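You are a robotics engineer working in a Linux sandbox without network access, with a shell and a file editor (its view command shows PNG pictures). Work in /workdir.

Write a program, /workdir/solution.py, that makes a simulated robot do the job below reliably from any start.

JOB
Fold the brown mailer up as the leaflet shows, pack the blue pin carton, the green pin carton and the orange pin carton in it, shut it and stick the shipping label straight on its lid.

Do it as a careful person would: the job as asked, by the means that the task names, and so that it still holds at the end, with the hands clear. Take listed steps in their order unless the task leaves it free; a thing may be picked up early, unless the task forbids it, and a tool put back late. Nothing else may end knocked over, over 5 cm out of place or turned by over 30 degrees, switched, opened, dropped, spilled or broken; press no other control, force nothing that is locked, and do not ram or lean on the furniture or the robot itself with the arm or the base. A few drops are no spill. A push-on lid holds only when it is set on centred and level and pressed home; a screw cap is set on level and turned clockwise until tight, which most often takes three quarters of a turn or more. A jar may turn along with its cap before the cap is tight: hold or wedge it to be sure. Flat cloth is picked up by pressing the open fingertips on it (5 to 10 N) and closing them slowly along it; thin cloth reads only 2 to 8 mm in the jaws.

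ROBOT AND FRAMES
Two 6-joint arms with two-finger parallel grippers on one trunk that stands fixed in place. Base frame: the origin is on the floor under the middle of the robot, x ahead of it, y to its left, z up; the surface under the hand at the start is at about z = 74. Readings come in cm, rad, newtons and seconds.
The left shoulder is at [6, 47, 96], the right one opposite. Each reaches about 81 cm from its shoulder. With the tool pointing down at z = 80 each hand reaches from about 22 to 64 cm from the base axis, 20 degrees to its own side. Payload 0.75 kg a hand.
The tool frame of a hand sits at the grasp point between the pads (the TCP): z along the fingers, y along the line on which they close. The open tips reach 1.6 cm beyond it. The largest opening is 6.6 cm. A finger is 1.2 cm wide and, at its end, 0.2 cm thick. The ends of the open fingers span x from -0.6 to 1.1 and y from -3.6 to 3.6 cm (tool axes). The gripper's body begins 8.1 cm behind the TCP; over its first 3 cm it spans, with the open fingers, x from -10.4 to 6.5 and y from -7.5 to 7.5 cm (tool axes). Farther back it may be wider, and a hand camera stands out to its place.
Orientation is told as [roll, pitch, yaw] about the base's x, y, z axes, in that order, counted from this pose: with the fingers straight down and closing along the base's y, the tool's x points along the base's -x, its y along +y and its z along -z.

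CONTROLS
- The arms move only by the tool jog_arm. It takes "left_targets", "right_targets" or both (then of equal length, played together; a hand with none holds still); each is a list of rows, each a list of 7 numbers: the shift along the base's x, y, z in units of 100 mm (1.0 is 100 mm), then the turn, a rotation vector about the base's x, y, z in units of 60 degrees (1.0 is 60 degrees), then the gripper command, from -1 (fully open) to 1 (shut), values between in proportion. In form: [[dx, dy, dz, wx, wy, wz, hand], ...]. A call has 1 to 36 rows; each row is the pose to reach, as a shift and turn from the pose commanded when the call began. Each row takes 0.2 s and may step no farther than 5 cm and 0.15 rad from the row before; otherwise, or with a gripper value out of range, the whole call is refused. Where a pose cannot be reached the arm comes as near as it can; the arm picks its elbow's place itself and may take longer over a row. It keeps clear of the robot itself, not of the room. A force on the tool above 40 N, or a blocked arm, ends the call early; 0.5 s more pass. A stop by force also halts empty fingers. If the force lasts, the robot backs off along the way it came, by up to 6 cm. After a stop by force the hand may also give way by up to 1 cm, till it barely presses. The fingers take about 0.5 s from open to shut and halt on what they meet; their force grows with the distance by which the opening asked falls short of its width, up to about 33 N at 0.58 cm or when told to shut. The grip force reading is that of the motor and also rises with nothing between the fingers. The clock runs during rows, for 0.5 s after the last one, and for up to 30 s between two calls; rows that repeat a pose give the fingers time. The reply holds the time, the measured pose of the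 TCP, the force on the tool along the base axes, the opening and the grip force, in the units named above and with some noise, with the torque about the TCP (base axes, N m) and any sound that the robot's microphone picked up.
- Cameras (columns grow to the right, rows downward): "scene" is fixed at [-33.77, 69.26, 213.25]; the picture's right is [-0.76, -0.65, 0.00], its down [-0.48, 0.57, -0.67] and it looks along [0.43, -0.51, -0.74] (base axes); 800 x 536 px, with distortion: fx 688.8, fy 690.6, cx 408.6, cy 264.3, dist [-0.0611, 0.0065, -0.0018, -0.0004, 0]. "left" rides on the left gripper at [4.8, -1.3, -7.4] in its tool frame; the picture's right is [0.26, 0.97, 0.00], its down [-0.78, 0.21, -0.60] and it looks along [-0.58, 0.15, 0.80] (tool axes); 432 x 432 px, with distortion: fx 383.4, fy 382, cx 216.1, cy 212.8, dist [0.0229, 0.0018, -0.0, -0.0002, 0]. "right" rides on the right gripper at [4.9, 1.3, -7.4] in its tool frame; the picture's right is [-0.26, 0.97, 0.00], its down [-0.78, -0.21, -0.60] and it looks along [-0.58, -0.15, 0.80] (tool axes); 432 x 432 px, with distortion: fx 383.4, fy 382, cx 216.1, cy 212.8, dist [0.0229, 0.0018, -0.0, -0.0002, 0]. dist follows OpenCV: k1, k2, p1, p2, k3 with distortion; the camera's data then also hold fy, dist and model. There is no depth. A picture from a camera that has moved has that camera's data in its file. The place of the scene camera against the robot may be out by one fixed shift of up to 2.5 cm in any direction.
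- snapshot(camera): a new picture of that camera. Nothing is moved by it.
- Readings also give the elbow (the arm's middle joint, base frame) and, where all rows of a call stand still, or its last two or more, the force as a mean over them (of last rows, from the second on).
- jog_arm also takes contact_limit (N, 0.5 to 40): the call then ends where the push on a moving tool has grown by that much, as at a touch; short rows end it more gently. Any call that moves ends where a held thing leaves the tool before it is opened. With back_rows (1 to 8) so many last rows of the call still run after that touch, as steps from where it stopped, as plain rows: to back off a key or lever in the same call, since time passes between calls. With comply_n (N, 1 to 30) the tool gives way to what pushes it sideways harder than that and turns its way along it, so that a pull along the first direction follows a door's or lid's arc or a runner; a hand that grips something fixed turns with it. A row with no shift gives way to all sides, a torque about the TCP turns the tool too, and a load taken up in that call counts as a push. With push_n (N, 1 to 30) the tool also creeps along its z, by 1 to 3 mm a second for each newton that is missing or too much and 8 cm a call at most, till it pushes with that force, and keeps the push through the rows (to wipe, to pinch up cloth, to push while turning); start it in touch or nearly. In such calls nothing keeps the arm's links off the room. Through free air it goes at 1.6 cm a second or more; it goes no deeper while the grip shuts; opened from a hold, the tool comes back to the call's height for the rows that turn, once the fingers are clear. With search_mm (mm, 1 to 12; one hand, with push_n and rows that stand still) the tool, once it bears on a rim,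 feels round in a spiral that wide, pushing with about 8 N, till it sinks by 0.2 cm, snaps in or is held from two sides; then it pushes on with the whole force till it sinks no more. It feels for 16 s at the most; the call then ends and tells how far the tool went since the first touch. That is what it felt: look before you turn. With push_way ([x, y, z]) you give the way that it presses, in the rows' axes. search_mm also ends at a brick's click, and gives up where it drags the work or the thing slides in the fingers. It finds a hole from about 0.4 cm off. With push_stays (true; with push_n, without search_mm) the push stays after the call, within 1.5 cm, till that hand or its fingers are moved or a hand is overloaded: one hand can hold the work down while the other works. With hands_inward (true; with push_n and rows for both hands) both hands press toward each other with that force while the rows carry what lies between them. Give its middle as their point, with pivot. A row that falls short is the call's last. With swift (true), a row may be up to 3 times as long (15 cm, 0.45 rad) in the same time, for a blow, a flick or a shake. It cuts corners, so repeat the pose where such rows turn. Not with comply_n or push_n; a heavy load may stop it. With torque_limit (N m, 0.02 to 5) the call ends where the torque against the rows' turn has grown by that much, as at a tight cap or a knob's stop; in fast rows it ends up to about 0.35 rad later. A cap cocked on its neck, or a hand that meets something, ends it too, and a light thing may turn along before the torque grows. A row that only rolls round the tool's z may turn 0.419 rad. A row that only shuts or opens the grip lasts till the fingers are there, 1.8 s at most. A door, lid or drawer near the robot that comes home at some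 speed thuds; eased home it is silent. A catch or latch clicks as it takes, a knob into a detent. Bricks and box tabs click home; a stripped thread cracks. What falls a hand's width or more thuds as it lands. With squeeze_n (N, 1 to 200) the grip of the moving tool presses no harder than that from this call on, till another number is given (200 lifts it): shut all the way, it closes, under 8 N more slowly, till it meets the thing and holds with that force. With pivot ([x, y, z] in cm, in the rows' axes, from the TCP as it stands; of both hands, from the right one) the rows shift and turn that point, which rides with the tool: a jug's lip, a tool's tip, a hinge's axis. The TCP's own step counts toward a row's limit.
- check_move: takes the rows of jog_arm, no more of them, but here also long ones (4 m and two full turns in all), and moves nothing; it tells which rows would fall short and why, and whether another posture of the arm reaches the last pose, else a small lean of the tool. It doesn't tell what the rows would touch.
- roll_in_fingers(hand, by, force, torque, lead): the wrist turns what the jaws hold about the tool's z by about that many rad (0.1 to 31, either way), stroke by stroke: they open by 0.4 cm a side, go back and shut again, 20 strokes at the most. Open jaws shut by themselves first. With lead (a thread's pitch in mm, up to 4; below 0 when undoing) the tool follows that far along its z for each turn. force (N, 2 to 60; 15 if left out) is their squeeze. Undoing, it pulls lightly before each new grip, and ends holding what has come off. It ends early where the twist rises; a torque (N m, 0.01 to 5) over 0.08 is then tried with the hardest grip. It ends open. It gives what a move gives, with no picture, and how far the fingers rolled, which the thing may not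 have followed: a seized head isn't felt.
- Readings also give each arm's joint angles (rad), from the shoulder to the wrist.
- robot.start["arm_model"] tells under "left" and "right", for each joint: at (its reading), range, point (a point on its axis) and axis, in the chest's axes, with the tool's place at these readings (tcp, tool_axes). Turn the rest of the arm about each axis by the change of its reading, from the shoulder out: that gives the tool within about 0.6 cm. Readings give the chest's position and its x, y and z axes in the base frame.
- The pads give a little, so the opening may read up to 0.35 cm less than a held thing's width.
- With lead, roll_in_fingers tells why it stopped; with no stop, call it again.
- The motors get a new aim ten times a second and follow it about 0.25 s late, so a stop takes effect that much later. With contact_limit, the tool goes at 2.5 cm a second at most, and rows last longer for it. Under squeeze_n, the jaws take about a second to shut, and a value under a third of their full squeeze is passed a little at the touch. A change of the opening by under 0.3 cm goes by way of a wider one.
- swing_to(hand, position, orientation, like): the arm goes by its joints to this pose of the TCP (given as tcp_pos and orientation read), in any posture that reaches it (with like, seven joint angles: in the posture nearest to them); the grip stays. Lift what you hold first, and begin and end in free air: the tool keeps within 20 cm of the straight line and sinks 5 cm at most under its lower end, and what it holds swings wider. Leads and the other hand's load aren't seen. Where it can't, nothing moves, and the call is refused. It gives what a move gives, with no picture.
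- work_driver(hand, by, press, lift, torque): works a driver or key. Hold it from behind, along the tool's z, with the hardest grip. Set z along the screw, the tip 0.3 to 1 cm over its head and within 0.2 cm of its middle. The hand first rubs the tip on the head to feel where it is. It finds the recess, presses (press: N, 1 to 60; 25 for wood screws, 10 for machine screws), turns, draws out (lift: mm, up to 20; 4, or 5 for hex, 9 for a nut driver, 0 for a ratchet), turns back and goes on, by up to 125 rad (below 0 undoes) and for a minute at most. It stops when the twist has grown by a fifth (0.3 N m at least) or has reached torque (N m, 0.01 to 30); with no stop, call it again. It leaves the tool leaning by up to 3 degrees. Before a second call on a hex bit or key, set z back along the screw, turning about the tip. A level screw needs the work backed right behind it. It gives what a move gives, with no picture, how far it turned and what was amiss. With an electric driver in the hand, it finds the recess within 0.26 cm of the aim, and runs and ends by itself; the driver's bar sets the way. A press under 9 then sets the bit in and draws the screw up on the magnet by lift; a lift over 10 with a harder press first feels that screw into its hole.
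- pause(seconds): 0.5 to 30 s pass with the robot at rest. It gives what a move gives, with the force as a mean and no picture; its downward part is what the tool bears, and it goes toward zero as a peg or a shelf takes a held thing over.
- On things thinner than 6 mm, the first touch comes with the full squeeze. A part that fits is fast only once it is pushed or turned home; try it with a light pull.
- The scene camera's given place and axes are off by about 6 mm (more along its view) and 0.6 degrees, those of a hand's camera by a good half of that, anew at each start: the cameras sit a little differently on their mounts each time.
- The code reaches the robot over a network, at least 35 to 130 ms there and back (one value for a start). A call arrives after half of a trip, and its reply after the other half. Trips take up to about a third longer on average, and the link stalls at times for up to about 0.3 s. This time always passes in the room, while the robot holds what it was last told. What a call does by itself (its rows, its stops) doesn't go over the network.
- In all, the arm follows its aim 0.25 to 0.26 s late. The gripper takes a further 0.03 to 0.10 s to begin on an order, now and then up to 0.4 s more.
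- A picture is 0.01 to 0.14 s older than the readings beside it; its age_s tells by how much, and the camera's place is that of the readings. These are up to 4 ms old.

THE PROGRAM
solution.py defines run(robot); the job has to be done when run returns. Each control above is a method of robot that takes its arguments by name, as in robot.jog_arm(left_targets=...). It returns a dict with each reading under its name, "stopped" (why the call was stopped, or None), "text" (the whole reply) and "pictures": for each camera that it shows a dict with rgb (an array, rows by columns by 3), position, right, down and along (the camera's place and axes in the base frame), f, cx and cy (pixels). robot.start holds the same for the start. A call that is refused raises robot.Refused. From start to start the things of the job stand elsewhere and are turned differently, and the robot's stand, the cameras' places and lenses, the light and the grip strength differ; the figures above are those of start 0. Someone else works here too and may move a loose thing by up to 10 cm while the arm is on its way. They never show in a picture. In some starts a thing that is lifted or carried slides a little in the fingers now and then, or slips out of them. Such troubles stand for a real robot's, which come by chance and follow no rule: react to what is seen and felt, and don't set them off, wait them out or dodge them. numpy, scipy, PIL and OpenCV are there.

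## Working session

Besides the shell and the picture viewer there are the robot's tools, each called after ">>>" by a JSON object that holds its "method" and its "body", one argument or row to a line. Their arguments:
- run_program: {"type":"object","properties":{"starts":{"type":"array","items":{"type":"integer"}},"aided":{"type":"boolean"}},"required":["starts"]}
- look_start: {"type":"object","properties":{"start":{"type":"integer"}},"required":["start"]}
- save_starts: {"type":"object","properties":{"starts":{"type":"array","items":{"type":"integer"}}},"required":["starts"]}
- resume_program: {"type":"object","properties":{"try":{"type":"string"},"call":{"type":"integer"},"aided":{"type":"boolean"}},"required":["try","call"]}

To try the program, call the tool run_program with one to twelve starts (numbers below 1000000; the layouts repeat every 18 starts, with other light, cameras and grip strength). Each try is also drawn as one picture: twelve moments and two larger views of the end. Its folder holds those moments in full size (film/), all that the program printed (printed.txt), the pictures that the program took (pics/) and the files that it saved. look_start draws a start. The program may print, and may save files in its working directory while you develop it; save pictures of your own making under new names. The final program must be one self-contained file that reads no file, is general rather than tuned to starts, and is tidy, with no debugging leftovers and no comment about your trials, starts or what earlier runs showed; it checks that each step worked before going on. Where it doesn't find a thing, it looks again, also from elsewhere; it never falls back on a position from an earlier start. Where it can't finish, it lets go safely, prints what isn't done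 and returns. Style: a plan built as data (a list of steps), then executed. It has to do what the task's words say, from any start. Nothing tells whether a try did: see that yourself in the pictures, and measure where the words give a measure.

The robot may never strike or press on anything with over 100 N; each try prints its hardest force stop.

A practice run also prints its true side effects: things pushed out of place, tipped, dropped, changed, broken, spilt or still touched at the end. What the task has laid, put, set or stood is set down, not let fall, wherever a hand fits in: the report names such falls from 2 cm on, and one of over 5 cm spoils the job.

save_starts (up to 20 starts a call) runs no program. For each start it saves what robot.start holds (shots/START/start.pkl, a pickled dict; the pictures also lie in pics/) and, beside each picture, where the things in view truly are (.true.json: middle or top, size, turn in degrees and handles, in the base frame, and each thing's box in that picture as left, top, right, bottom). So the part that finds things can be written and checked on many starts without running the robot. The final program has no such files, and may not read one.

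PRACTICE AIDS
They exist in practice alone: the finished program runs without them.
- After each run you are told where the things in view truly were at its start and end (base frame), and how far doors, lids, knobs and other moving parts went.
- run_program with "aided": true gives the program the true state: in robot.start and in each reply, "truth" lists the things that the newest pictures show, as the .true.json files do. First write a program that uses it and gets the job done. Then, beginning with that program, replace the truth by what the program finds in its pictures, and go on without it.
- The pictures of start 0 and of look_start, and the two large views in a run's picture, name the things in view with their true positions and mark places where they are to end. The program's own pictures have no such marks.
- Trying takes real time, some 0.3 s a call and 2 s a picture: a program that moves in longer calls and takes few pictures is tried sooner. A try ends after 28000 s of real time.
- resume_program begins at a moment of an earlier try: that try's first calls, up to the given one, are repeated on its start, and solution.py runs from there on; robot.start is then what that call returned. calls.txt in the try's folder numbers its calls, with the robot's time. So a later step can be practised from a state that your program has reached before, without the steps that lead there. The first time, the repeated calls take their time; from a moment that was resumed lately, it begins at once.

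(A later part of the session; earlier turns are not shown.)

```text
truly, parts that move: brown mailer front wall turns from 90 (shut) to 0 (open) degrees: -0 at the start, -0 to 103.1 on the way, 82.9 at the end; brown mailer left front ear turns from 90 (shut) to 0 (open) degrees: -0 at the start, -0 to 153 on the way, 89.6 at the end; brown mailer back wall turns from 90 (shut) to 0 (open) degrees: -0 at the start, -0 to 157.9 on the way, 91 at the end; brown mailer left outer wall turns from 90 (shut) to 0 (open) degrees: -0 at the start, -1.3 to 90.4 on the way, 89.7 at the end; brown mailer left inner wall turns from 90 (shut) to 0 (open) degrees: 0 at the start, -0.1 to 137 on the way, 99.5 at the end; brown mailer left wall top turns from 90 (shut) to 0 (open) degrees: 0 at the start, -3.5 to 93.5 on the way, 79.8 at the end; brown mailer right front ear turns from 90 (shut) to 0 (open) degrees: -0 at the start, -0 to 156.5 on the way, 89.6 at the end; brown mailer right outer wall turns from 90 (shut) to 0 (open) degrees: -0 at the start, -1.4 to 90.4 on the way, 89.7 at the end
lock side: the left wall has not clicked home
The mailer is folded, packed, shut and labelled.

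start 210: the program ran to its end; ended at 748 s after 452 calls; force stops 0; side effects: none; picture: runs/108_start210/film.png
truly, at the start (base frame, cm): brown mailer middle [29.1, -18.4, 74.1], turned -120.0 degrees; blue pin carton middle [31.7, 16.6, 74.8], turned 175.0 degrees; brown mailer inside top [29.5, -18.6, 74.3], turned -120.0 degrees; green pin carton middle [36.1, 23.2, 74.8], turned -6.0 degrees; orange pin carton middle [38.7, 31.1, 74.8], turned 174.0 degrees; shipping label middle [45.0, -49.7, 81.5], turned -93.0 degrees; brown mailer back wall middle [37.2, -23.0, 74.1], turned to -0.0 degrees (shut 90.0, open 0.0); brown mailer left back ear middle [43.5, -11.6, 74.1], turned to 0.0 degrees (shut 90.0, open 0.0); brown mailer lid middle [45.1, -27.5, 74.1], turned to -0.0 degrees (shut 90.0, open 0.0); brown mailer left outer wall middle [36.3, -5.8, 74.1], turned to -0.0 degrees (shut 90.0, open 0.0); brown mailer left lid wing middle [51.2, -16.7, 74.1], turned to 0.0 degrees (shut 90.0, open 0.0); brown mailer right back ear middle [30.6, -34.2, 74.1], turned to 0.0 degrees (shut 90.0, open 0.0); brown mailer front wall middle [21.1, -13.7, 74.1], turned to -0.0 degrees (shut 90.0, open 0.0); brown mailer left wall top middle [38.3, -2.3, 74.1], turned to 0.0 degrees (shut 90.0, open 0.0); brown mailer right outer wall middle [21.9, -30.9, 74.1], turned to -0.0 degrees (shut 90.0, open 0.0); brown mailer right lid wing middle [38.9, -38.3, 74.1], turned to 0.0 degrees (shut 90.0, open 0.0)
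truly, at the end (base frame, cm): shipping label middle [38.7, 2.3, 81.4], turned -95.0 degrees; brown mailer left wall top middle [39.6, 12.9, 81.5], turned to 80.2 degrees (shut 90.0, open 0.0); brown mailer left front ear middle [36.0, 13.2, 77.9], turned to 89.8 degrees (shut 90.0, open 0.0); brown mailer left outer wall middle [39.6, 13.2, 77.8], turned to 89.7 degrees (shut 90.0, open 0.0); brown mailer left inner wall middle [39.6, 12.5, 78.0], turned to 99.2 degrees (shut 90.0, open 0.0); brown mailer left lid wing middle [39.7, 11.8, 78.5], turned to 96.0 degrees (shut 90.0, open 0.0); brown mailer right wall top middle [37.8, -8.1, 81.5], turned to 80.3 degrees (shut 90.0, open 0.0); brown mailer right front ear middle [34.2, -7.8, 77.9], turned to 89.8 degrees (shut 90.0, open 0.0); brown mailer right outer wall middle [37.8, -8.4, 77.8], turned to 89.7 degrees (shut 90.0, open 0.0); brown mailer right inner wall middle [37.8, -7.7, 78.0], turned to 99.0 degrees (shut 90.0, open 0.0); brown mailer lid middle [38.7, 2.4, 81.2], turned to 91.4 degrees (shut 90.0, open 0.0); brown mailer front wall middle [32.6, 2.9, 77.7], turned to 82.9 degrees (shut 90.0, open 0.0); brown mailer tuck flap middle [33.3, 2.9, 77.7], turned to 88.1 degrees (shut 90.0, open 0.0); brown mailer back wall middle [44.3, 1.9, 77.8], turned to 91.0 degrees (shut 90.0, open 0.0); label feeder middle [47.6, -49.9, 77.7], turned -93.0 degrees
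truly, parts that move: brown mailer back wall turns from 90 (shut) to 0 (open) degrees: -0 at the start, -0 to 157.3 on the way, 91 at the end; brown mailer left back ear turns from 90 (shut) to 0 (open) degrees: 0 at the start, -58.5 to 167 on the way, 89.5 at the end; brown mailer lid turns from 90 (shut) to 0 (open) degrees: -0 at the start, -13.5 to 91.4 on the way, 91.4 at the end; brown mailer left outer wall turns from 90 (shut) to 0 (open) degrees: -0 at the start, -0.1 to 90.4 on the way, 89.7 at the end; brown mailer left lid wing turns from 90 (shut) to 0 (open) degrees: 0 at the start, -5 to 172 on the way, 96 at the end; brown mailer right back ear turns from 90 (shut) to 0 (open) degrees: 0 at the start, -58.5 to 157.4 on the way, 89.5 at the end; brown mailer front wall turns from 90 (shut) to 0 (open) degrees: -0 at the start, -0 to 102.8 on the way, 82.9 at the end; brown mailer left wall top turns from 90 (shut) to 0 (open) degrees: 0 at the start, -3.6 to 91.7 on the way, 80.2 at the end
lock side: the right wall has not clicked home
pack carton: the orange carton has moved
The mailer is folded, packed, shut and labelled.

start 239: the program ran to its end; ended at 650 s after 363 calls; force stops 0; side effects: none; picture: runs/108_start239/film.png
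truly, at the start (base frame, cm): brown mailer middle [30.0, -4.6, 74.1], turned -74.0 degrees; blue pin carton middle [40.6, 30.5, 74.8], turned -8.0 degrees; brown mailer inside top [30.4, -4.5, 74.3], turned -74.0 degrees; green pin carton middle [33.8, 37.0, 74.8], turned 3.0 degrees; orange pin carton middle [42.5, 49.4, 74.8], turned -54.0 degrees; shipping label middle [45.7, -34.4, 81.5], turned -85.0 degrees; brown mailer front wall middle [21.1, -7.1, 74.1], turned to -0.0 degrees (shut 90.0, open 0.0); brown mailer back wall middle [39.0, -2.1, 74.1], turned to -0.0 degrees (shut 90.0, open 0.0); brown mailer right outer wall middle [33.9, -18.6, 74.1], turned to -0.0 degrees (shut 90.0, open 0.0); brown mailer right front ear middle [24.7, -19.6, 74.1], turned to -0.0 degrees (shut 90.0, open 0.0); brown mailer left outer wall middle [26.1, 9.4, 74.1], turned to -0.0 degrees (shut 90.0, open 0.0); brown mailer left front ear middle [17.7, 5.5, 74.1], turned to -0.0 degrees (shut 90.0, open 0.0); brown mailer right back ear middle [42.3, -14.7, 74.1], turned to 0.0 degrees (shut 90.0, open 0.0); brown mailer left back ear middle [35.3, 10.4, 74.1], turned to 0.0 degrees (shut 90.0, open 0.0); brown mailer right wall top middle [35.0, -22.4, 74.1], turned to 0.0 degrees (shut 90.0, open 0.0); brown mailer left wall top middle [25.0, 13.2, 74.1], turned to 0.0 degrees (shut 90.0, open 0.0)
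truly, at the end (base frame, cm): shipping label middle [40.0, 1.5, 81.4], turned -89.0 degrees; brown mailer left wall top middle [39.8, 12.1, 81.5], turned to 81.1 degrees (shut 90.0, open 0.0); brown mailer left front ear middle [36.2, 12.2, 77.9], turned to 89.5 degrees (shut 90.0, open 0.0); brown mailer left outer wall middle [39.8, 12.5, 77.8], turned to 89.7 degrees (shut 90.0, open 0.0); brown mailer right wall top middle [39.6, -8.9, 81.5], turned to 81.3 degrees (shut 90.0, open 0.0); brown mailer left inner wall middle [39.8, 11.8, 78.0], turned to 98.3 degrees (shut 90.0, open 0.0); brown mailer left lid wing middle [40.0, 11.0, 78.5], turned to 95.7 degrees (shut 90.0, open 0.0); brown mailer right front ear middle [36.0, -8.9, 77.9], turned to 89.6 degrees (shut 90.0, open 0.0); brown mailer right outer wall middle [39.6, -9.2, 77.8], turned to 89.7 degrees (shut 90.0, open 0.0); brown mailer right inner wall middle [39.6, -8.5, 78.0], turned to 98.0 degrees (shut 90.0, open 0.0); label feeder middle [48.3, -34.2, 77.7], turned -85.0 degrees; brown mailer lid middle [39.7, 1.6, 81.2], turned to 91.4 degrees (shut 90.0, open 0.0); brown mailer front wall middle [33.6, 1.7, 77.7], turned to 83.0 degrees (shut 90.0, open 0.0); brown mailer tuck flap middle [34.3, 1.7, 77.7], turned to 88.1 degrees (shut 90.0, open 0.0); brown mailer back wall middle [45.3, 1.6, 77.8], turned to 91.0 degrees (shut 90.0, open 0.0)
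truly, parts that move: brown mailer front wall turns from 90 (shut) to 0 (open) degrees: -0 at the start, -0 to 101.1 on the way, 83 at the end; brown mailer back wall turns from 90 (shut) to 0 (open) degrees: -0 at the start, -0 to 157.2 on the way, 91 at the end; brown mailer right outer wall turns from 90 (shut) to 0 (open) degrees: -0 at the start, -0.8 to 90.4 on the way, 89.7 at the end; brown mailer right front ear turns from 90 (shut) to 0 (open) degrees: -0 at the start, -0 to 158.2 on the way, 89.6 at the end; brown mailer left outer wall turns from 90 (shut) to 0 (open) degrees: -0 at the start, -0.1 to 90.5 on the way, 89.7 at the end; brown mailer left front ear turns from 90 (shut) to 0 (open) degrees: -0 at the start, -0 to 156.2 on the way, 89.5 at the end; brown mailer right back ear turns from 90 (shut) to 0 (open) degrees: 0 at the start, -59.6 to 157.3 on the way, 89.5 at the end; brown mailer left back ear turns from 90 (shut) to 0 (open) degrees: 0 at the start, -59.6 to 162.5 on the way, 89.5 at the end
start back: the back crease stands at 13 degrees
The mailer is folded, packed, shut and labelled.

start 201: the program ran to its end; ended at 643 s after 376 calls; force stops 0; side effects: none; picture: runs/108_start201/film.png
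truly, at the start (base frame, cm): brown mailer middle [29.8, -5.0, 74.1], turned -62.0 degrees; blue pin carton middle [35.8, 21.3, 74.8], turned -7.0 degrees; brown mailer inside top [30.1, -4.8, 74.3], turned -62.0 degrees; green pin carton middle [31.9, 30.0, 74.8], turned 7.0 degrees; orange pin carton middle [43.4, 36.1, 74.8], turned 177.0 degrees; shipping label middle [51.3, -38.6, 81.5], turned -57.0 degrees; brown mailer left lid wing middle [40.0, 14.7, 74.1], turned to -0.0 degrees (shut 90.0, open 0.0); brown mailer left back ear middle [31.6, 10.8, 74.1], turned to 0.0 degrees (shut 90.0, open 0.0); brown mailer front wall middle [21.6, -9.4, 74.1], turned to -0.0 degrees (shut 90.0, open 0.0); brown mailer right front ear middle [27.9, -20.8, 74.1], turned to -0.0 degrees (shut 90.0, open 0.0); brown mailer right outer wall middle [36.7, -17.7, 74.1], turned to 0.0 degrees (shut 90.0, open 0.0); brown mailer back wall middle [38.0, -0.5, 74.1], turned to -0.0 degrees (shut 90.0, open 0.0); brown mailer left wall top middle [21.0, 11.3, 74.1], turned to 0.0 degrees (shut 90.0, open 0.0); brown mailer left inner wall middle [19.1, 14.7, 74.1], turned to 0.0 degrees (shut 90.0, open 0.0); brown mailer left outer wall middle [22.9, 7.8, 74.1], turned to -0.0 degrees (shut 90.0, open 0.0); brown mailer right wall top middle [38.6, -21.2, 74.1], turned to 0.0 degrees (shut 90.0, open 0.0)
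truly, at the end (base frame, cm): shipping label middle [39.9, 2.0, 81.4], turned -92.0 degrees; brown mailer left wall top middle [40.3, 12.8, 81.5], turned to 81.0 degrees (shut 90.0, open 0.0); brown mailer left front ear middle [36.7, 12.9, 77.9], turned to 89.9 degrees (shut 90.0, open 0.0); brown mailer right wall top middle [39.0, -8.2, 81.5], turned to 81.0 degrees (shut 90.0, open 0.0); brown mailer left outer wall middle [40.3, 13.1, 77.8], turned to 89.7 degrees (shut 90.0, open 0.0); brown mailer left inner wall middle [40.3, 12.4, 78.0], turned to 98.4 degrees (shut 90.0, open 0.0); brown mailer left lid wing middle [40.4, 11.7, 78.5], turned to 94.2 degrees (shut 90.0, open 0.0); brown mailer right front ear middle [35.5, -8.0, 77.9], turned to 89.9 degrees (shut 90.0, open 0.0); brown mailer right outer wall middle [39.0, -8.6, 77.8], turned to 89.7 degrees (shut 90.0, open 0.0); brown mailer right inner wall middle [39.1, -7.9, 78.0], turned to 98.4 degrees (shut 90.0, open 0.0); brown mailer lid middle [39.7, 2.3, 81.2], turned to 91.4 degrees (shut 90.0, open 0.0); brown mailer front wall middle [33.6, 2.6, 77.7], turned to 82.9 degrees (shut 90.0, open 0.0); brown mailer tuck flap middle [34.3, 2.6, 77.7], turned to 88.1 degrees (shut 90.0, open 0.0); label feeder middle [53.5, -37.2, 77.7], turned -57.0 degrees; brown mailer back wall middle [45.2, 1.9, 77.8], turned to 91.0 degrees (shut 90.0, open 0.0)
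truly, parts that move: brown mailer left lid wing turns from 90 (shut) to 0 (open) degrees: -0 at the start, -5.8 to 172 on the way, 94.2 at the end; brown mailer left back ear turns from 90 (shut) to 0 (open) degrees: 0 at the start, -66.1 to 165.6 on the way, 89.5 at the end; brown mailer front wall turns from 90 (shut) to 0 (open) degrees: -0 at the start, -0.5 to 101.9 on the way, 82.9 at the end; brown mailer right front ear turns from 90 (shut) to 0 (open) degrees: -0 at the start, -0 to 157.1 on the way, 89.9 at the end; brown mailer right outer wall turns from 90 (shut) to 0 (open) degrees: 0 at the start, -1.9 to 90.4 on the way, 89.7 at the end; brown mailer back wall turns from 90 (shut) to 0 (open) degrees: -0 at the start, -0 to 159.4 on the way, 91 at the end; brown mailer left wall top turns from 90 (shut) to 0 (open) degrees: 0 at the start, -3.6 to 90.9 on the way, 81 at the end; brown mailer left inner wall turns from 90 (shut) to 0 (open) degrees: 0 at the start, 0 to 138.7 on the way, 98.4 at the end
The mailer is folded, packed, shut and labelled.

start 217: the program ran to its end; ended at 731 s after 437 calls; force stops 0; side effects: none; picture: runs/108_start217/film.png
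truly, at the start (base frame, cm): brown mailer middle [33.9, -4.5, 74.1], turned -116.0 degrees; blue pin carton middle [53.7, 19.6, 74.8], turned -32.0 degrees; brown mailer inside top [34.2, -4.7, 74.3], turned -116.0 degrees; green pin carton middle [44.9, 31.0, 74.8], turned -2.0 degrees; orange pin carton middle [33.7, 45.5, 74.8], turned -48.0 degrees; brown mailer right outer wall middle [27.4, -17.5, 74.1], turned to -0.0 degrees (shut 90.0, open 0.0); brown mailer right back ear middle [36.3, -20.2, 74.1], turned to 0.0 degrees (shut 90.0, open 0.0); brown mailer back wall middle [42.2, -8.6, 74.1], turned to -0.0 degrees (shut 90.0, open 0.0); brown mailer right wall top middle [25.6, -21.1, 74.1], turned to 0.0 degrees (shut 90.0, open 0.0); brown mailer right front ear middle [19.9, -12.1, 74.1], turned to -0.0 degrees (shut 90.0, open 0.0); brown mailer front wall middle [25.5, -0.4, 74.1], turned to -0.0 degrees (shut 90.0, open 0.0); brown mailer right inner wall middle [23.9, -24.6, 74.1], turned to 0.0 degrees (shut 90.0, open 0.0); brown mailer right lid wing middle [44.8, -23.8, 74.1], turned to 0.0 degrees (shut 90.0, open 0.0); brown mailer lid middle [50.4, -12.7, 74.1], turned to -0.0 degrees (shut 90.0, open 0.0); brown mailer left back ear middle [47.9, 3.1, 74.1], turned to 0.0 degrees (shut 90.0, open 0.0); brown mailer left outer wall middle [40.3, 8.5, 74.1], turned to -0.0 degrees (shut 90.0, open 0.0)
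truly, at the end (base frame, cm): shipping label middle [38.1, 2.0, 81.4], turned -89.0 degrees; brown mailer left wall top middle [38.2, 12.7, 81.5], turned to 82.2 degrees (shut 90.0, open 0.0); brown mailer left front ear middle [34.7, 12.8, 77.9], turned to 89.8 degrees (shut 90.0, open 0.0); brown mailer right wall top middle [37.6, -8.3, 81.5], turned to 77.9 degrees (shut 90.0, open 0.0); brown mailer left outer wall middle [38.2, 13.0, 77.8], turned to 89.7 degrees (shut 90.0, open 0.0); brown mailer left inner wall middle [38.2, 12.3, 77.9], turned to 97.2 degrees (shut 90.0, open 0.0); brown mailer left lid wing middle [38.4, 11.7, 78.5], turned to 94.2 degrees (shut 90.0, open 0.0); brown mailer right front ear middle [34.1, -8.2, 77.9], turned to 89.5 degrees (shut 90.0, open 0.0); brown mailer right outer wall middle [37.6, -8.7, 77.8], turned to 89.7 degrees (shut 90.0, open 0.0); brown mailer right inner wall middle [37.6, -8.0, 78.0], turned to 101.4 degrees (shut 90.0, open 0.0); brown mailer lid middle [37.9, 2.2, 81.2], turned to 91.4 degrees (shut 90.0, open 0.0); label feeder middle [39.0, -44.6, 77.7], turned -81.0 degrees; brown mailer front wall middle [31.8, 2.4, 77.7], turned to 83.0 degrees (shut 90.0, open 0.0); brown mailer tuck flap middle [32.5, 2.3, 77.7], turned to 88.1 degrees (shut 90.0, open 0.0); brown mailer back wall middle [43.5, 2.0, 77.8], turned to 91.0 degrees (shut 90.0, open 0.0)
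truly, parts that move: brown mailer right outer wall turns from 90 (shut) to 0 (open) degrees: -0 at the start, -1.3 to 90.4 on the way, 89.7 at the end; brown mailer right back ear turns from 90 (shut) to 0 (open) degrees: 0 at the start, -53.5 to 158.2 on the way, 89.5 at the end; brown mailer back wall turns from 90 (shut) to 0 (open) degrees: -0 at the start, -0 to 155.8 on the way, 91 at the end; brown mailer right wall top turns from 90 (shut) to 0 (open) degrees: 0 at the start, -3.6 to 92.7 on the way, 77.9 at the end; brown mailer right front ear turns from 90 (shut) to 0 (open) degrees: -0 at the start, -0 to 156.2 on the way, 89.5 at the end; brown mailer front wall turns from 90 (shut) to 0 (open) degrees: -0 at the start, -0 to 102 on the way, 83 at the end; brown mailer right inner wall turns from 90 (shut) to 0 (open) degrees: 0 at the start, 0 to 135.2 on the way, 101.4 at the end; brown mailer right lid wing turns from 90 (shut) to 0 (open) degrees: 0 at the start, -0.5 to 172 on the way, 93.4 at the end
make room: the carton is not in the hand
lock side: the left wall has not clicked home
The mailer is folded, packed, shut and labelled.

start 204: the program ran to its end; ended at 625 s after 356 calls; force stops 0; side effects: none; picture: runs/108_start204/film.png
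truly, at the start (base frame, cm): brown mailer middle [34.8, -8.6, 74.1], turned -70.0 degrees; blue pin carton middle [42.3, 25.1, 74.8], turned -2.0 degrees; brown mailer inside top [35.2, -8.4, 74.3], turned -70.0 degrees; green pin carton middle [42.3, 31.6, 74.8], turned 8.0 degrees; orange pin carton middle [46.3, 43.7, 74.8], turned -103.0 degrees; shipping label middle [49.2, -41.2, 81.5], turned -60.0 degrees; brown mailer front wall middle [26.1, -11.7, 74.1], turned to -0.0 degrees (shut 90.0, open 0.0); brown mailer back wall middle [43.6, -5.5, 74.1], turned to -0.0 degrees (shut 90.0, open 0.0); brown mailer right outer wall middle [39.7, -22.2, 74.1], turned to -0.0 degrees (shut 90.0, open 0.0); brown mailer left outer wall middle [30.0, 5.1, 74.1], turned to -0.0 degrees (shut 90.0, open 0.0); brown mailer right front ear middle [30.6, -23.9, 74.1], turned to -0.0 degrees (shut 90.0, open 0.0); brown mailer right back ear middle [47.8, -17.8, 74.1], turned to 0.0 degrees (shut 90.0, open 0.0); brown mailer left front ear middle [21.8, 0.6, 74.1], turned to -0.0 degrees (shut 90.0, open 0.0); brown mailer left back ear middle [39.1, 6.8, 74.1], turned to 0.0 degrees (shut 90.0, open 0.0); brown mailer right wall top middle [41.0, -26.0, 74.1], turned to 0.0 degrees (shut 90.0, open 0.0); brown mailer lid middle [52.2, -2.4, 74.1], turned to -0.0 degrees (shut 90.0, open 0.0)
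truly, at the end (base frame, cm): shipping label middle [39.9, 2.0, 81.4], turned -94.0 degrees; brown mailer left wall top middle [40.3, 12.6, 81.5], turned to 80.0 degrees (shut 90.0, open 0.0); brown mailer left front ear middle [36.7, 12.8, 77.9], turned to 89.7 degrees (shut 90.0, open 0.0); brown mailer right wall top middle [38.9, -8.4, 81.5], turned to 80.4 degrees (shut 90.0, open 0.0); brown mailer left outer wall middle [40.3, 12.9, 77.8], turned to 89.7 degrees (shut 90.0, open 0.0); brown mailer left inner wall middle [40.2, 12.2, 78.0], turned to 99.4 degrees (shut 90.0, open 0.0); brown mailer left lid wing middle [40.4, 11.4, 78.5], turned to 96.8 degrees (shut 90.0, open 0.0); brown mailer right front ear middle [35.4, -8.2, 77.9], turned to 89.8 degrees (shut 90.0, open 0.0); brown mailer right outer wall middle [38.9, -8.8, 77.8], turned to 89.7 degrees (shut 90.0, open 0.0); brown mailer right inner wall middle [39.0, -8.1, 78.0], turned to 99.0 degrees (shut 90.0, open 0.0); brown mailer lid middle [39.6, 2.1, 81.2], turned to 91.4 degrees (shut 90.0, open 0.0); brown mailer front wall middle [33.5, 2.4, 77.7], turned to 82.9 degrees (shut 90.0, open 0.0); brown mailer tuck flap middle [34.2, 2.4, 77.7], turned to 88.1 degrees (shut 90.0, open 0.0); label feeder middle [51.4, -39.9, 77.7], turned -60.0 degrees; brown mailer back wall middle [45.2, 1.7, 77.8], turned to 91.0 degrees (shut 90.0, open 0.0)
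truly, parts that move: brown mailer front wall turns from 90 (shut) to 0 (open) degrees: -0 at the start, -0.5 to 101.6 on the way, 82.9 at the end; brown mailer back wall turns from 90 (shut) to 0 (open) degrees: -0 at the start, -0 to 158.2 on the way, 91 at the end; brown mailer right outer wall turns from 90 (shut) to 0 (open) degrees: -0 at the start, -2 to 90.4 on the way, 89.7 at the end; brown mailer left outer wall turns from 90 (shut) to 0 (open) degrees: -0 at the start, -1.2 to 90.4 on the way, 89.7 at the end; brown mailer right front ear turns from 90 (shut) to 0 (open) degrees: -0 at the start, -0 to 156.6 on the way, 89.8 at the end; brown mailer right back ear turns from 90 (shut) to 0 (open) degrees: 0 at the start, -62.1 to 157.7 on the way, 89.5 at the end; brown mailer left front ear turns from 90 (shut) to 0 (open) degrees: -0 at the start, -0 to 158.5 on the way, 89.7 at the end; brown mailer left back ear turns from 90 (shut) to 0 (open) degrees: 0 at the start, -62.1 to 164.3 on the way, 89.5 at the end
The mailer is folded, packed, shut and labelled.

start 229: the program ran to its end; ended at 719 s after 403 calls; force stops 0; side effects: none; picture: runs/108_start229/film.png
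truly, at the start (base frame, cm): brown mailer middle [28.1, 8.6, 74.1], turned -82.0 degrees; blue pin carton middle [50.4, 32.8, 74.8], turned -150.0 degrees; brown mailer inside top [28.4, 8.7, 74.3], turned -82.0 degrees; green pin carton middle [27.0, 43.8, 74.8], turned 9.0 degrees; orange pin carton middle [49.8, 48.2, 74.8], turned -15.0 degrees; shipping label middle [32.5, -36.3, 81.5], turned -60.0 degrees; brown mailer right outer wall middle [30.1, -5.7, 74.1], turned to -0.0 degrees (shut 90.0, open 0.0); brown mailer front wall middle [18.9, 7.3, 74.1], turned to -0.0 degrees (shut 90.0, open 0.0); brown mailer back wall middle [37.3, 9.9, 74.1], turned to -0.0 degrees (shut 90.0, open 0.0); brown mailer right front ear middle [20.8, -5.6, 74.1], turned to -0.0 degrees (shut 90.0, open 0.0); brown mailer right back ear middle [39.0, -3.0, 74.1], turned to 0.0 degrees (shut 90.0, open 0.0); brown mailer right wall top middle [30.7, -9.7, 74.1], turned to 0.0 degrees (shut 90.0, open 0.0); brown mailer right inner wall middle [31.2, -13.6, 74.1], turned to 0.0 degrees (shut 90.0, open 0.0); brown mailer lid middle [46.3, 11.2, 74.1], turned to -0.0 degrees (shut 90.0, open 0.0); brown mailer left outer wall middle [26.0, 23.0, 74.1], turned to -0.0 degrees (shut 90.0, open 0.0); brown mailer right lid wing middle [48.0, -1.1, 74.1], turned to 0.0 degrees (shut 90.0, open 0.0)
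truly, at the end (base frame, cm): shipping label middle [38.0, 2.4, 81.4], turned -88.0 degrees; brown mailer left wall top middle [37.6, 12.9, 81.5], turned to 81.4 degrees (shut 90.0, open 0.0); label feeder middle [34.8, -35.0, 77.7], turned -60.0 degrees; brown mailer left front ear middle [34.1, 12.9, 77.9], turned to 89.6 degrees (shut 90.0, open 0.0); brown mailer left outer wall middle [37.6, 13.3, 77.8], turned to 89.7 degrees (shut 90.0, open 0.0); brown mailer left inner wall middle [37.6, 12.6, 78.0], turned to 98.0 degrees (shut 90.0, open 0.0); brown mailer right wall top middle [38.0, -8.1, 81.5], turned to 80.7 degrees (shut 90.0, open 0.0); brown mailer left lid wing middle [37.8, 11.8, 78.5], turned to 97.6 degrees (shut 90.0, open 0.0); brown mailer right front ear middle [34.4, -8.1, 77.9], turned to 89.5 degrees (shut 90.0, open 0.0); brown mailer right outer wall middle [38.0, -8.4, 77.8], turned to 89.7 degrees (shut 90.0, open 0.0); brown mailer right inner wall middle [38.0, -7.7, 78.0], turned to 98.7 degrees (shut 90.0, open 0.0); brown mailer lid middle [37.8, 2.4, 81.2], turned to 91.4 degrees (shut 90.0, open 0.0); brown mailer front wall middle [31.7, 2.3, 77.7], turned to 83.0 degrees (shut 90.0, open 0.0); brown mailer tuck flap middle [32.4, 2.3, 77.7], turned to 88.1 degrees (shut 90.0, open 0.0); brown mailer back wall middle [43.4, 2.5, 77.8], turned to 91.0 degrees (shut 90.0, open 0.0)
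truly, parts that move: brown mailer right outer wall turns from 90 (shut) to 0 (open) degrees: -0 at the start, -0.9 to 90.4 on the way, 89.7 at the end; brown mailer front wall turns from 90 (shut) to 0 (open) degrees: -0 at the start, -0.2 to 102.2 on the way, 83 at the end; brown mailer back wall turns from 90 (shut) to 0 (open) degrees: -0 at the start, -0 to 156.5 on the way, 91 at the end; brown mailer right front ear turns from 90 (shut) to 0 (open) degrees: -0 at the start, -0 to 155.8 on the way, 89.5 at the end; brown mailer right back ear turns from 90 (shut) to 0 (open) degrees: 0 at the start, -57 to 160 on the way, 89.5 at the end; brown mailer right wall top turns from 90 (shut) to 0 (open) degrees: 0 at the start, -3.5 to 89.1 on the way, 80.7 at the end; brown mailer right inner wall turns from 90 (shut) to 0 (open) degrees: 0 at the start, 0 to 137.2 on the way, 98.7 at the end; brown mailer lid turns from 90 (shut) to 0 (open) degrees: -0 at the start, -11.8 to 91.4 on the way, 91.4 at the end
lock side: the left wall has not clicked home
The mailer is folded, packed, shut and labelled.

start 237: the program ran to its end; ended at 671 s after 387 calls; force stops 1, the hardest at 40 N; side effects: none; picture: runs/108_start237/film.png
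truly, at the start (base frame, cm): brown mailer middle [29.8, -5.0, 74.1], turned -61.0 degrees; blue pin carton middle [35.8, 21.3, 74.8], turned -7.0 degrees; brown mailer inside top [30.1, -4.8, 74.3], turned -61.0 degrees; green pin carton middle [31.9, 30.0, 74.8], turned 7.0 degrees; orange pin carton middle [43.4, 36.2, 74.8], turned 177.0 degrees; shipping label middle [51.3, -38.6, 81.5], turned -57.0 degrees; brown mailer left lid wing middle [40.0, 14.7, 74.1], turned to -0.0 degrees (shut 90.0, open 0.0); brown mailer left back ear middle [31.6, 10.8, 74.1], turned to 0.0 degrees (shut 90.0, open 0.0); brown mailer tuck flap middle [53.7, 8.0, 74.2], turned to -0.0 degrees (shut 90.0, open 0.0); brown mailer lid middle [46.0, 3.8, 74.2], turned to -0.0 degrees (shut 90.0, open 0.0); brown mailer front wall middle [21.6, -9.4, 74.1], turned to -0.0 degrees (shut 90.0, open 0.0); brown mailer right front ear middle [27.9, -20.8, 74.1], turned to -0.0 degrees (shut 90.0, open 0.0); brown mailer back wall middle [38.0, -0.5, 74.1], turned to -0.0 degrees (shut 90.0, open 0.0); brown mailer right outer wall middle [36.7, -17.7, 74.1], turned to 0.0 degrees (shut 90.0, open 0.0); brown mailer left inner wall middle [19.1, 14.7, 74.1], turned to 0.0 degrees (shut 90.0, open 0.0); brown mailer left wall top middle [20.9, 11.3, 74.1], turned to 0.0 degrees (shut 90.0, open 0.0)
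truly, at the end (base frame, cm): shipping label middle [38.1, 2.2, 81.4], turned -89.0 degrees; brown mailer left wall top middle [38.6, 13.1, 81.5], turned to 79.0 degrees (shut 90.0, open 0.0); brown mailer left front ear middle [35.0, 13.2, 78.0], turned to 89.7 degrees (shut 90.0, open 0.0); brown mailer left outer wall middle [38.6, 13.5, 77.8], turned to 89.7 degrees (shut 90.0, open 0.0); brown mailer left inner wall middle [38.5, 12.8, 78.0], turned to 100.4 degrees (shut 90.0, open 0.0); brown mailer left lid wing middle [38.7, 12.0, 78.5], turned to 97.0 degrees (shut 90.0, open 0.0); brown mailer right wall top middle [37.8, -7.9, 81.5], turned to 79.0 degrees (shut 90.0, open 0.0); brown mailer right front ear middle [34.2, -7.7, 78.0], turned to 89.7 degrees (shut 90.0, open 0.0); brown mailer right outer wall middle [37.8, -8.2, 77.8], turned to 89.7 degrees (shut 90.0, open 0.0); brown mailer right inner wall middle [37.8, -7.5, 78.0], turned to 100.4 degrees (shut 90.0, open 0.0); brown mailer lid middle [38.2, 2.6, 81.2], turned to 91.4 degrees (shut 90.0, open 0.0); brown mailer front wall middle [32.1, 2.8, 77.7], turned to 82.8 degrees (shut 90.0, open 0.0); brown mailer tuck flap middle [32.8, 2.8, 77.7], turned to 88.1 degrees (shut 90.0, open 0.0); brown mailer back wall middle [43.8, 2.4, 77.8], turned to 91.0 degrees (shut 90.0, open 0.0); label feeder middle [53.5, -37.2, 77.7], turned -57.0 degrees
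truly, parts that move: brown mailer left lid wing turns from 90 (shut) to 0 (open) degrees: -0 at the start, -3.3 to 172 on the way, 97 at the end; brown mailer left back ear turns from 90 (shut) to 0 (open) degrees: 0 at the start, -57.6 to 164.2 on the way, 89.5 at the end; brown mailer tuck flap turns from 90 (shut) to 0 (open) degrees: -0 at the start, -0.4 to 114.4 on the way, 88.1 at the end; brown mailer lid turns from 90 (shut) to 0 (open) degrees: -0 at the start, -14.9 to 91.4 on the way, 91.4 at the end; brown mailer front wall turns from 90 (shut) to 0 (open) degrees: -0 at the start, -0 to 102.7 on the way, 82.8 at the end; brown mailer right front ear turns from 90 (shut) to 0 (open) degrees: -0 at the start, -0 to 157.7 on the way, 89.7 at the end; brown mailer back wall turns from 90 (shut) to 0 (open) degrees: -0 at the start, -0 to 156.7 on the way, 91 at the end; brown mailer right outer wall turns from 90 (shut) to 0 (open) degrees: 0 at the start, -1.9 to 90.5 on the way, 89.7 at the end
roll side: the arms were stopped: stopped in row 9 (right hand): the force on the tool passed its limit at 40 N (the readings are from after the stop); the commanded pose is now the measured one
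The mailer is folded, packed, shut and labelled.

start 200: the program ran to its end; ended at 711 s after 406 calls; force stops 0; side effects: none; picture: runs/108_start200/film.png
truly, at the start (base frame, cm): brown mailer middle [32.5, 13.6, 74.1], turned -110.0 degrees; blue pin carton middle [45.3, 55.8, 74.8], turned 16.0 degrees; brown mailer inside top [32.9, 13.4, 74.3], turned -110.0 degrees; green pin carton middle [51.7, 34.1, 74.8], turned -104.0 degrees; orange pin carton middle [26.7, 43.2, 74.8], turned 39.0 degrees; shipping label middle [49.5, -32.1, 81.5], turned -67.0 degrees; brown mailer right outer wall middle [27.5, 0.0, 74.1], turned to -0.0 degrees (shut 90.0, open 0.0); brown mailer right wall top middle [26.2, -3.8, 74.1], turned to 0.0 degrees (shut 90.0, open 0.0); brown mailer right back ear middle [36.6, -1.8, 74.1], turned to 0.0 degrees (shut 90.0, open 0.0); brown mailer right front ear middle [19.4, 4.5, 74.1], turned to -0.0 degrees (shut 90.0, open 0.0); brown mailer right inner wall middle [24.8, -7.5, 74.1], turned to 0.0 degrees (shut 90.0, open 0.0); brown mailer back wall middle [41.3, 10.4, 74.1], turned to -0.0 degrees (shut 90.0, open 0.0); brown mailer front wall middle [23.8, 16.8, 74.1], turned to -0.0 degrees (shut 90.0, open 0.0); brown mailer right lid wing middle [45.5, -4.4, 74.1], turned to 0.0 degrees (shut 90.0, open 0.0); brown mailer lid middle [49.8, 7.3, 74.1], turned to -0.0 degrees (shut 90.0, open 0.0); brown mailer left inner wall middle [40.2, 34.6, 74.1], turned to 0.0 degrees (shut 90.0, open 0.0)
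truly, at the end (base frame, cm): shipping label middle [38.9, 2.0, 81.4], turned -93.0 degrees; brown mailer left wall top middle [39.4, 13.0, 81.5], turned to 78.2 degrees (shut 90.0, open 0.0); brown mailer left front ear middle [35.9, 13.2, 78.0], turned to 89.7 degrees (shut 90.0, open 0.0); brown mailer left outer wall middle [39.5, 13.3, 77.8], turned to 89.7 degrees (shut 90.0, open 0.0); brown mailer left inner wall middle [39.4, 12.6, 78.0], turned to 101.1 degrees (shut 90.0, open 0.0); brown mailer left lid wing middle [39.6, 11.8, 78.5], turned to 97.5 degrees (shut 90.0, open 0.0); brown mailer right wall top middle [38.0, -8.0, 81.5], turned to 78.5 degrees (shut 90.0, open 0.0); brown mailer right front ear middle [34.5, -7.8, 78.0], turned to 89.7 degrees (shut 90.0, open 0.0); brown mailer right outer wall middle [38.0, -8.3, 77.8], turned to 89.7 degrees (shut 90.0, open 0.0); brown mailer right inner wall middle [38.1, -7.6, 78.0], turned to 100.8 degrees (shut 90.0, open 0.0); brown mailer right lid wing middle [38.3, -6.9, 78.5], turned to 97.2 degrees (shut 90.0, open 0.0); brown mailer lid middle [38.8, 2.5, 81.2], turned to 91.4 degrees (shut 90.0, open 0.0); brown mailer front wall middle [32.6, 2.9, 77.7], turned to 82.8 degrees (shut 90.0, open 0.0); brown mailer tuck flap middle [33.3, 2.8, 77.7], turned to 88.1 degrees (shut 90.0, open 0.0); label feeder middle [51.9, -31.0, 77.7], turned -67.0 degrees; brown mailer back wall middle [44.3, 2.1, 77.8], turned to 91.0 degrees (shut 90.0, open 0.0)
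truly, parts that move: brown mailer right outer wall turns from 90 (shut) to 0 (open) degrees: -0 at the start, -2 to 90.4 on the way, 89.7 at the end; brown mailer right wall top turns from 90 (shut) to 0 (open) degrees: 0 at the start, -3.4 to 91.5 on the way, 78.5 at the end; brown mailer right back ear turns from 90 (shut) to 0 (open) degrees: 0 at the start, -61.6 to 159.4 on the way, 89.5 at the end; brown mailer right front ear turns from 90 (shut) to 0 (open) degrees: -0 at the start, -0 to 155.8 on the way, 89.7 at the end; brown mailer right inner wall turns from 90 (shut) to 0 (open) degrees: 0 at the start, 0 to 140.2 on the way, 100.8 at the end; brown mailer back wall turns from 90 (shut) to 0 (open) degrees: -0 at the start, -0 to 158.1 on the way, 91 at the end; brown mailer front wall turns from 90 (shut) to 0 (open) degrees: -0 at the start, -0 to 102.6 on the way, 82.8 at the end; brown mailer right lid wing turns from 90 (shut) to 0 (open) degrees: 0 at the start, -1.3 to 172 on the way, 97.2 at the end
lock side: the right wall has not clicked home
The mailer is folded, packed, shut and labelled.

start 222: the program ran to its end; ended at 805 s after 479 calls; force stops 0; side effects: none; picture: runs/108_start222/film.png
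truly, at the start (base frame, cm): brown mailer middle [34.8, -8.6, 74.1], turned -70.0 degrees; blue pin carton middle [42.3, 25.1, 74.8], turned -2.0 degrees; brown mailer inside top [35.2, -8.4, 74.3], turned -70.0 degrees; green pin carton middle [42.3, 31.6, 74.8], turned 8.0 degrees; orange pin carton middle [46.3, 43.7, 74.8], turned -103.0 degrees; shipping label middle [49.2, -41.2, 81.5], turned -60.0 degrees; brown mailer front wall middle [26.1, -11.7, 74.1], turned to -0.0 degrees (shut 90.0, open 0.0); brown mailer back wall middle [43.6, -5.5, 74.1], turned to -0.0 degrees (shut 90.0, open 0.0); brown mailer right outer wall middle [39.7, -22.2, 74.1], turned to -0.0 degrees (shut 90.0, open 0.0); brown mailer right front ear middle [30.6, -23.9, 74.1], turned to -0.0 degrees (shut 90.0, open 0.0); brown mailer left inner wall middle [27.3, 12.5, 74.1], turned to 0.0 degrees (shut 90.0, open 0.0); brown mailer left wall top middle [28.6, 8.8, 74.1], turned to 0.0 degrees (shut 90.0, open 0.0); brown mailer right back ear middle [47.8, -17.8, 74.1], turned to 0.0 degrees (shut 90.0, open 0.0); brown mailer left outer wall middle [30.0, 5.1, 74.1], turned to -0.0 degrees (shut 90.0, open 0.0); brown mailer right wall top middle [41.0, -26.0, 74.1], turned to 0.0 degrees (shut 90.0, open 0.0); brown mailer left front ear middle [21.8, 0.6, 74.1], turned to -0.0 degrees (shut 90.0, open 0.0)
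truly, at the end (base frame, cm): shipping label middle [39.1, 2.2, 81.4], turned -89.0 degrees; brown mailer left wall top middle [39.4, 13.1, 81.5], turned to 79.4 degrees (shut 90.0, open 0.0); brown mailer left front ear middle [35.9, 13.3, 77.9], turned to 89.5 degrees (shut 90.0, open 0.0); brown mailer left outer wall middle [39.4, 13.5, 77.8], turned to 89.7 degrees (shut 90.0, open 0.0); brown mailer left inner wall middle [39.4, 12.8, 78.0], turned to 99.9 degrees (shut 90.0, open 0.0); brown mailer right wall top middle [38.5, -7.9, 81.5], turned to 82.9 degrees (shut 90.0, open 0.0); brown mailer left lid wing middle [39.6, 12.0, 78.5], turned to 96.6 degrees (shut 90.0, open 0.0); brown mailer right front ear middle [34.9, -7.7, 77.9], turned to 89.6 degrees (shut 90.0, open 0.0); brown mailer right outer wall middle [38.5, -8.2, 77.8], turned to 89.7 degrees (shut 90.0, open 0.0); brown mailer right inner wall middle [38.5, -7.5, 77.9], turned to 96.5 degrees (shut 90.0, open 0.0); brown mailer lid middle [39.0, 2.6, 81.2], turned to 91.4 degrees (shut 90.0, open 0.0); brown mailer front wall middle [32.9, 2.9, 77.8], turned to 83.1 degrees (shut 90.0, open 0.0); brown mailer tuck flap middle [33.6, 2.9, 77.7], turned to 88.1 degrees (shut 90.0, open 0.0); label feeder middle [51.4, -39.9, 77.7], turned -60.0 degrees; brown mailer back wall middle [44.5, 2.4, 77.8], turned to 91.0 degrees (shut 90.0, open 0.0)
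truly, parts that move: brown mailer front wall turns from 90 (shut) to 0 (open) degrees: -0 at the start, -0.3 to 102.5 on the way, 83.1 at the end; brown mailer back wall turns from 90 (shut) to 0 (open) degrees: -0 at the start, -0 to 156.1 on the way, 91 at the end; brown mailer right outer wall turns from 90 (shut) to 0 (open) degrees: -0 at the start, -2.7 to 90.6 on the way, 89.7 at the end; brown mailer right front ear turns from 90 (shut) to 0 (open) degrees: -0 at the start, -0 to 157.1 on the way, 89.6 at the end; brown mailer left inner wall turns from 90 (shut) to 0 (open) degrees: 0 at the start, 0 to 131.6 on the way, 99.9 at the end; brown mailer left wall top turns from 90 (shut) to 0 (open) degrees: 0 at the start, -3.6 to 91.6 on the way, 79.4 at the end; brown mailer right back ear turns from 90 (shut) to 0 (open) degrees: 0 at the start, -54.9 to 154.3 on the way, 89.5 at the end; brown mailer left outer wall turns from 90 (shut) to 0 (open) degrees: -0 at the start, -0.1 to 90.5 on the way, 89.7 at the end
lock side: the right wall has not clicked home
lock side: the right wall has not clicked home
The mailer is folded, packed, shut and labelled.
```

```bash
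cd /workdir; cmp solution.py dev/solution_v9.py && echo same; wc solution.py; grep -n -i -E "open\(|start ?[0-9]|trial|run [0-9]|debug|truth|imwrite|\.save" solution.py | head -20
```

```text
same
 1748 11951 88037 solution.py
```

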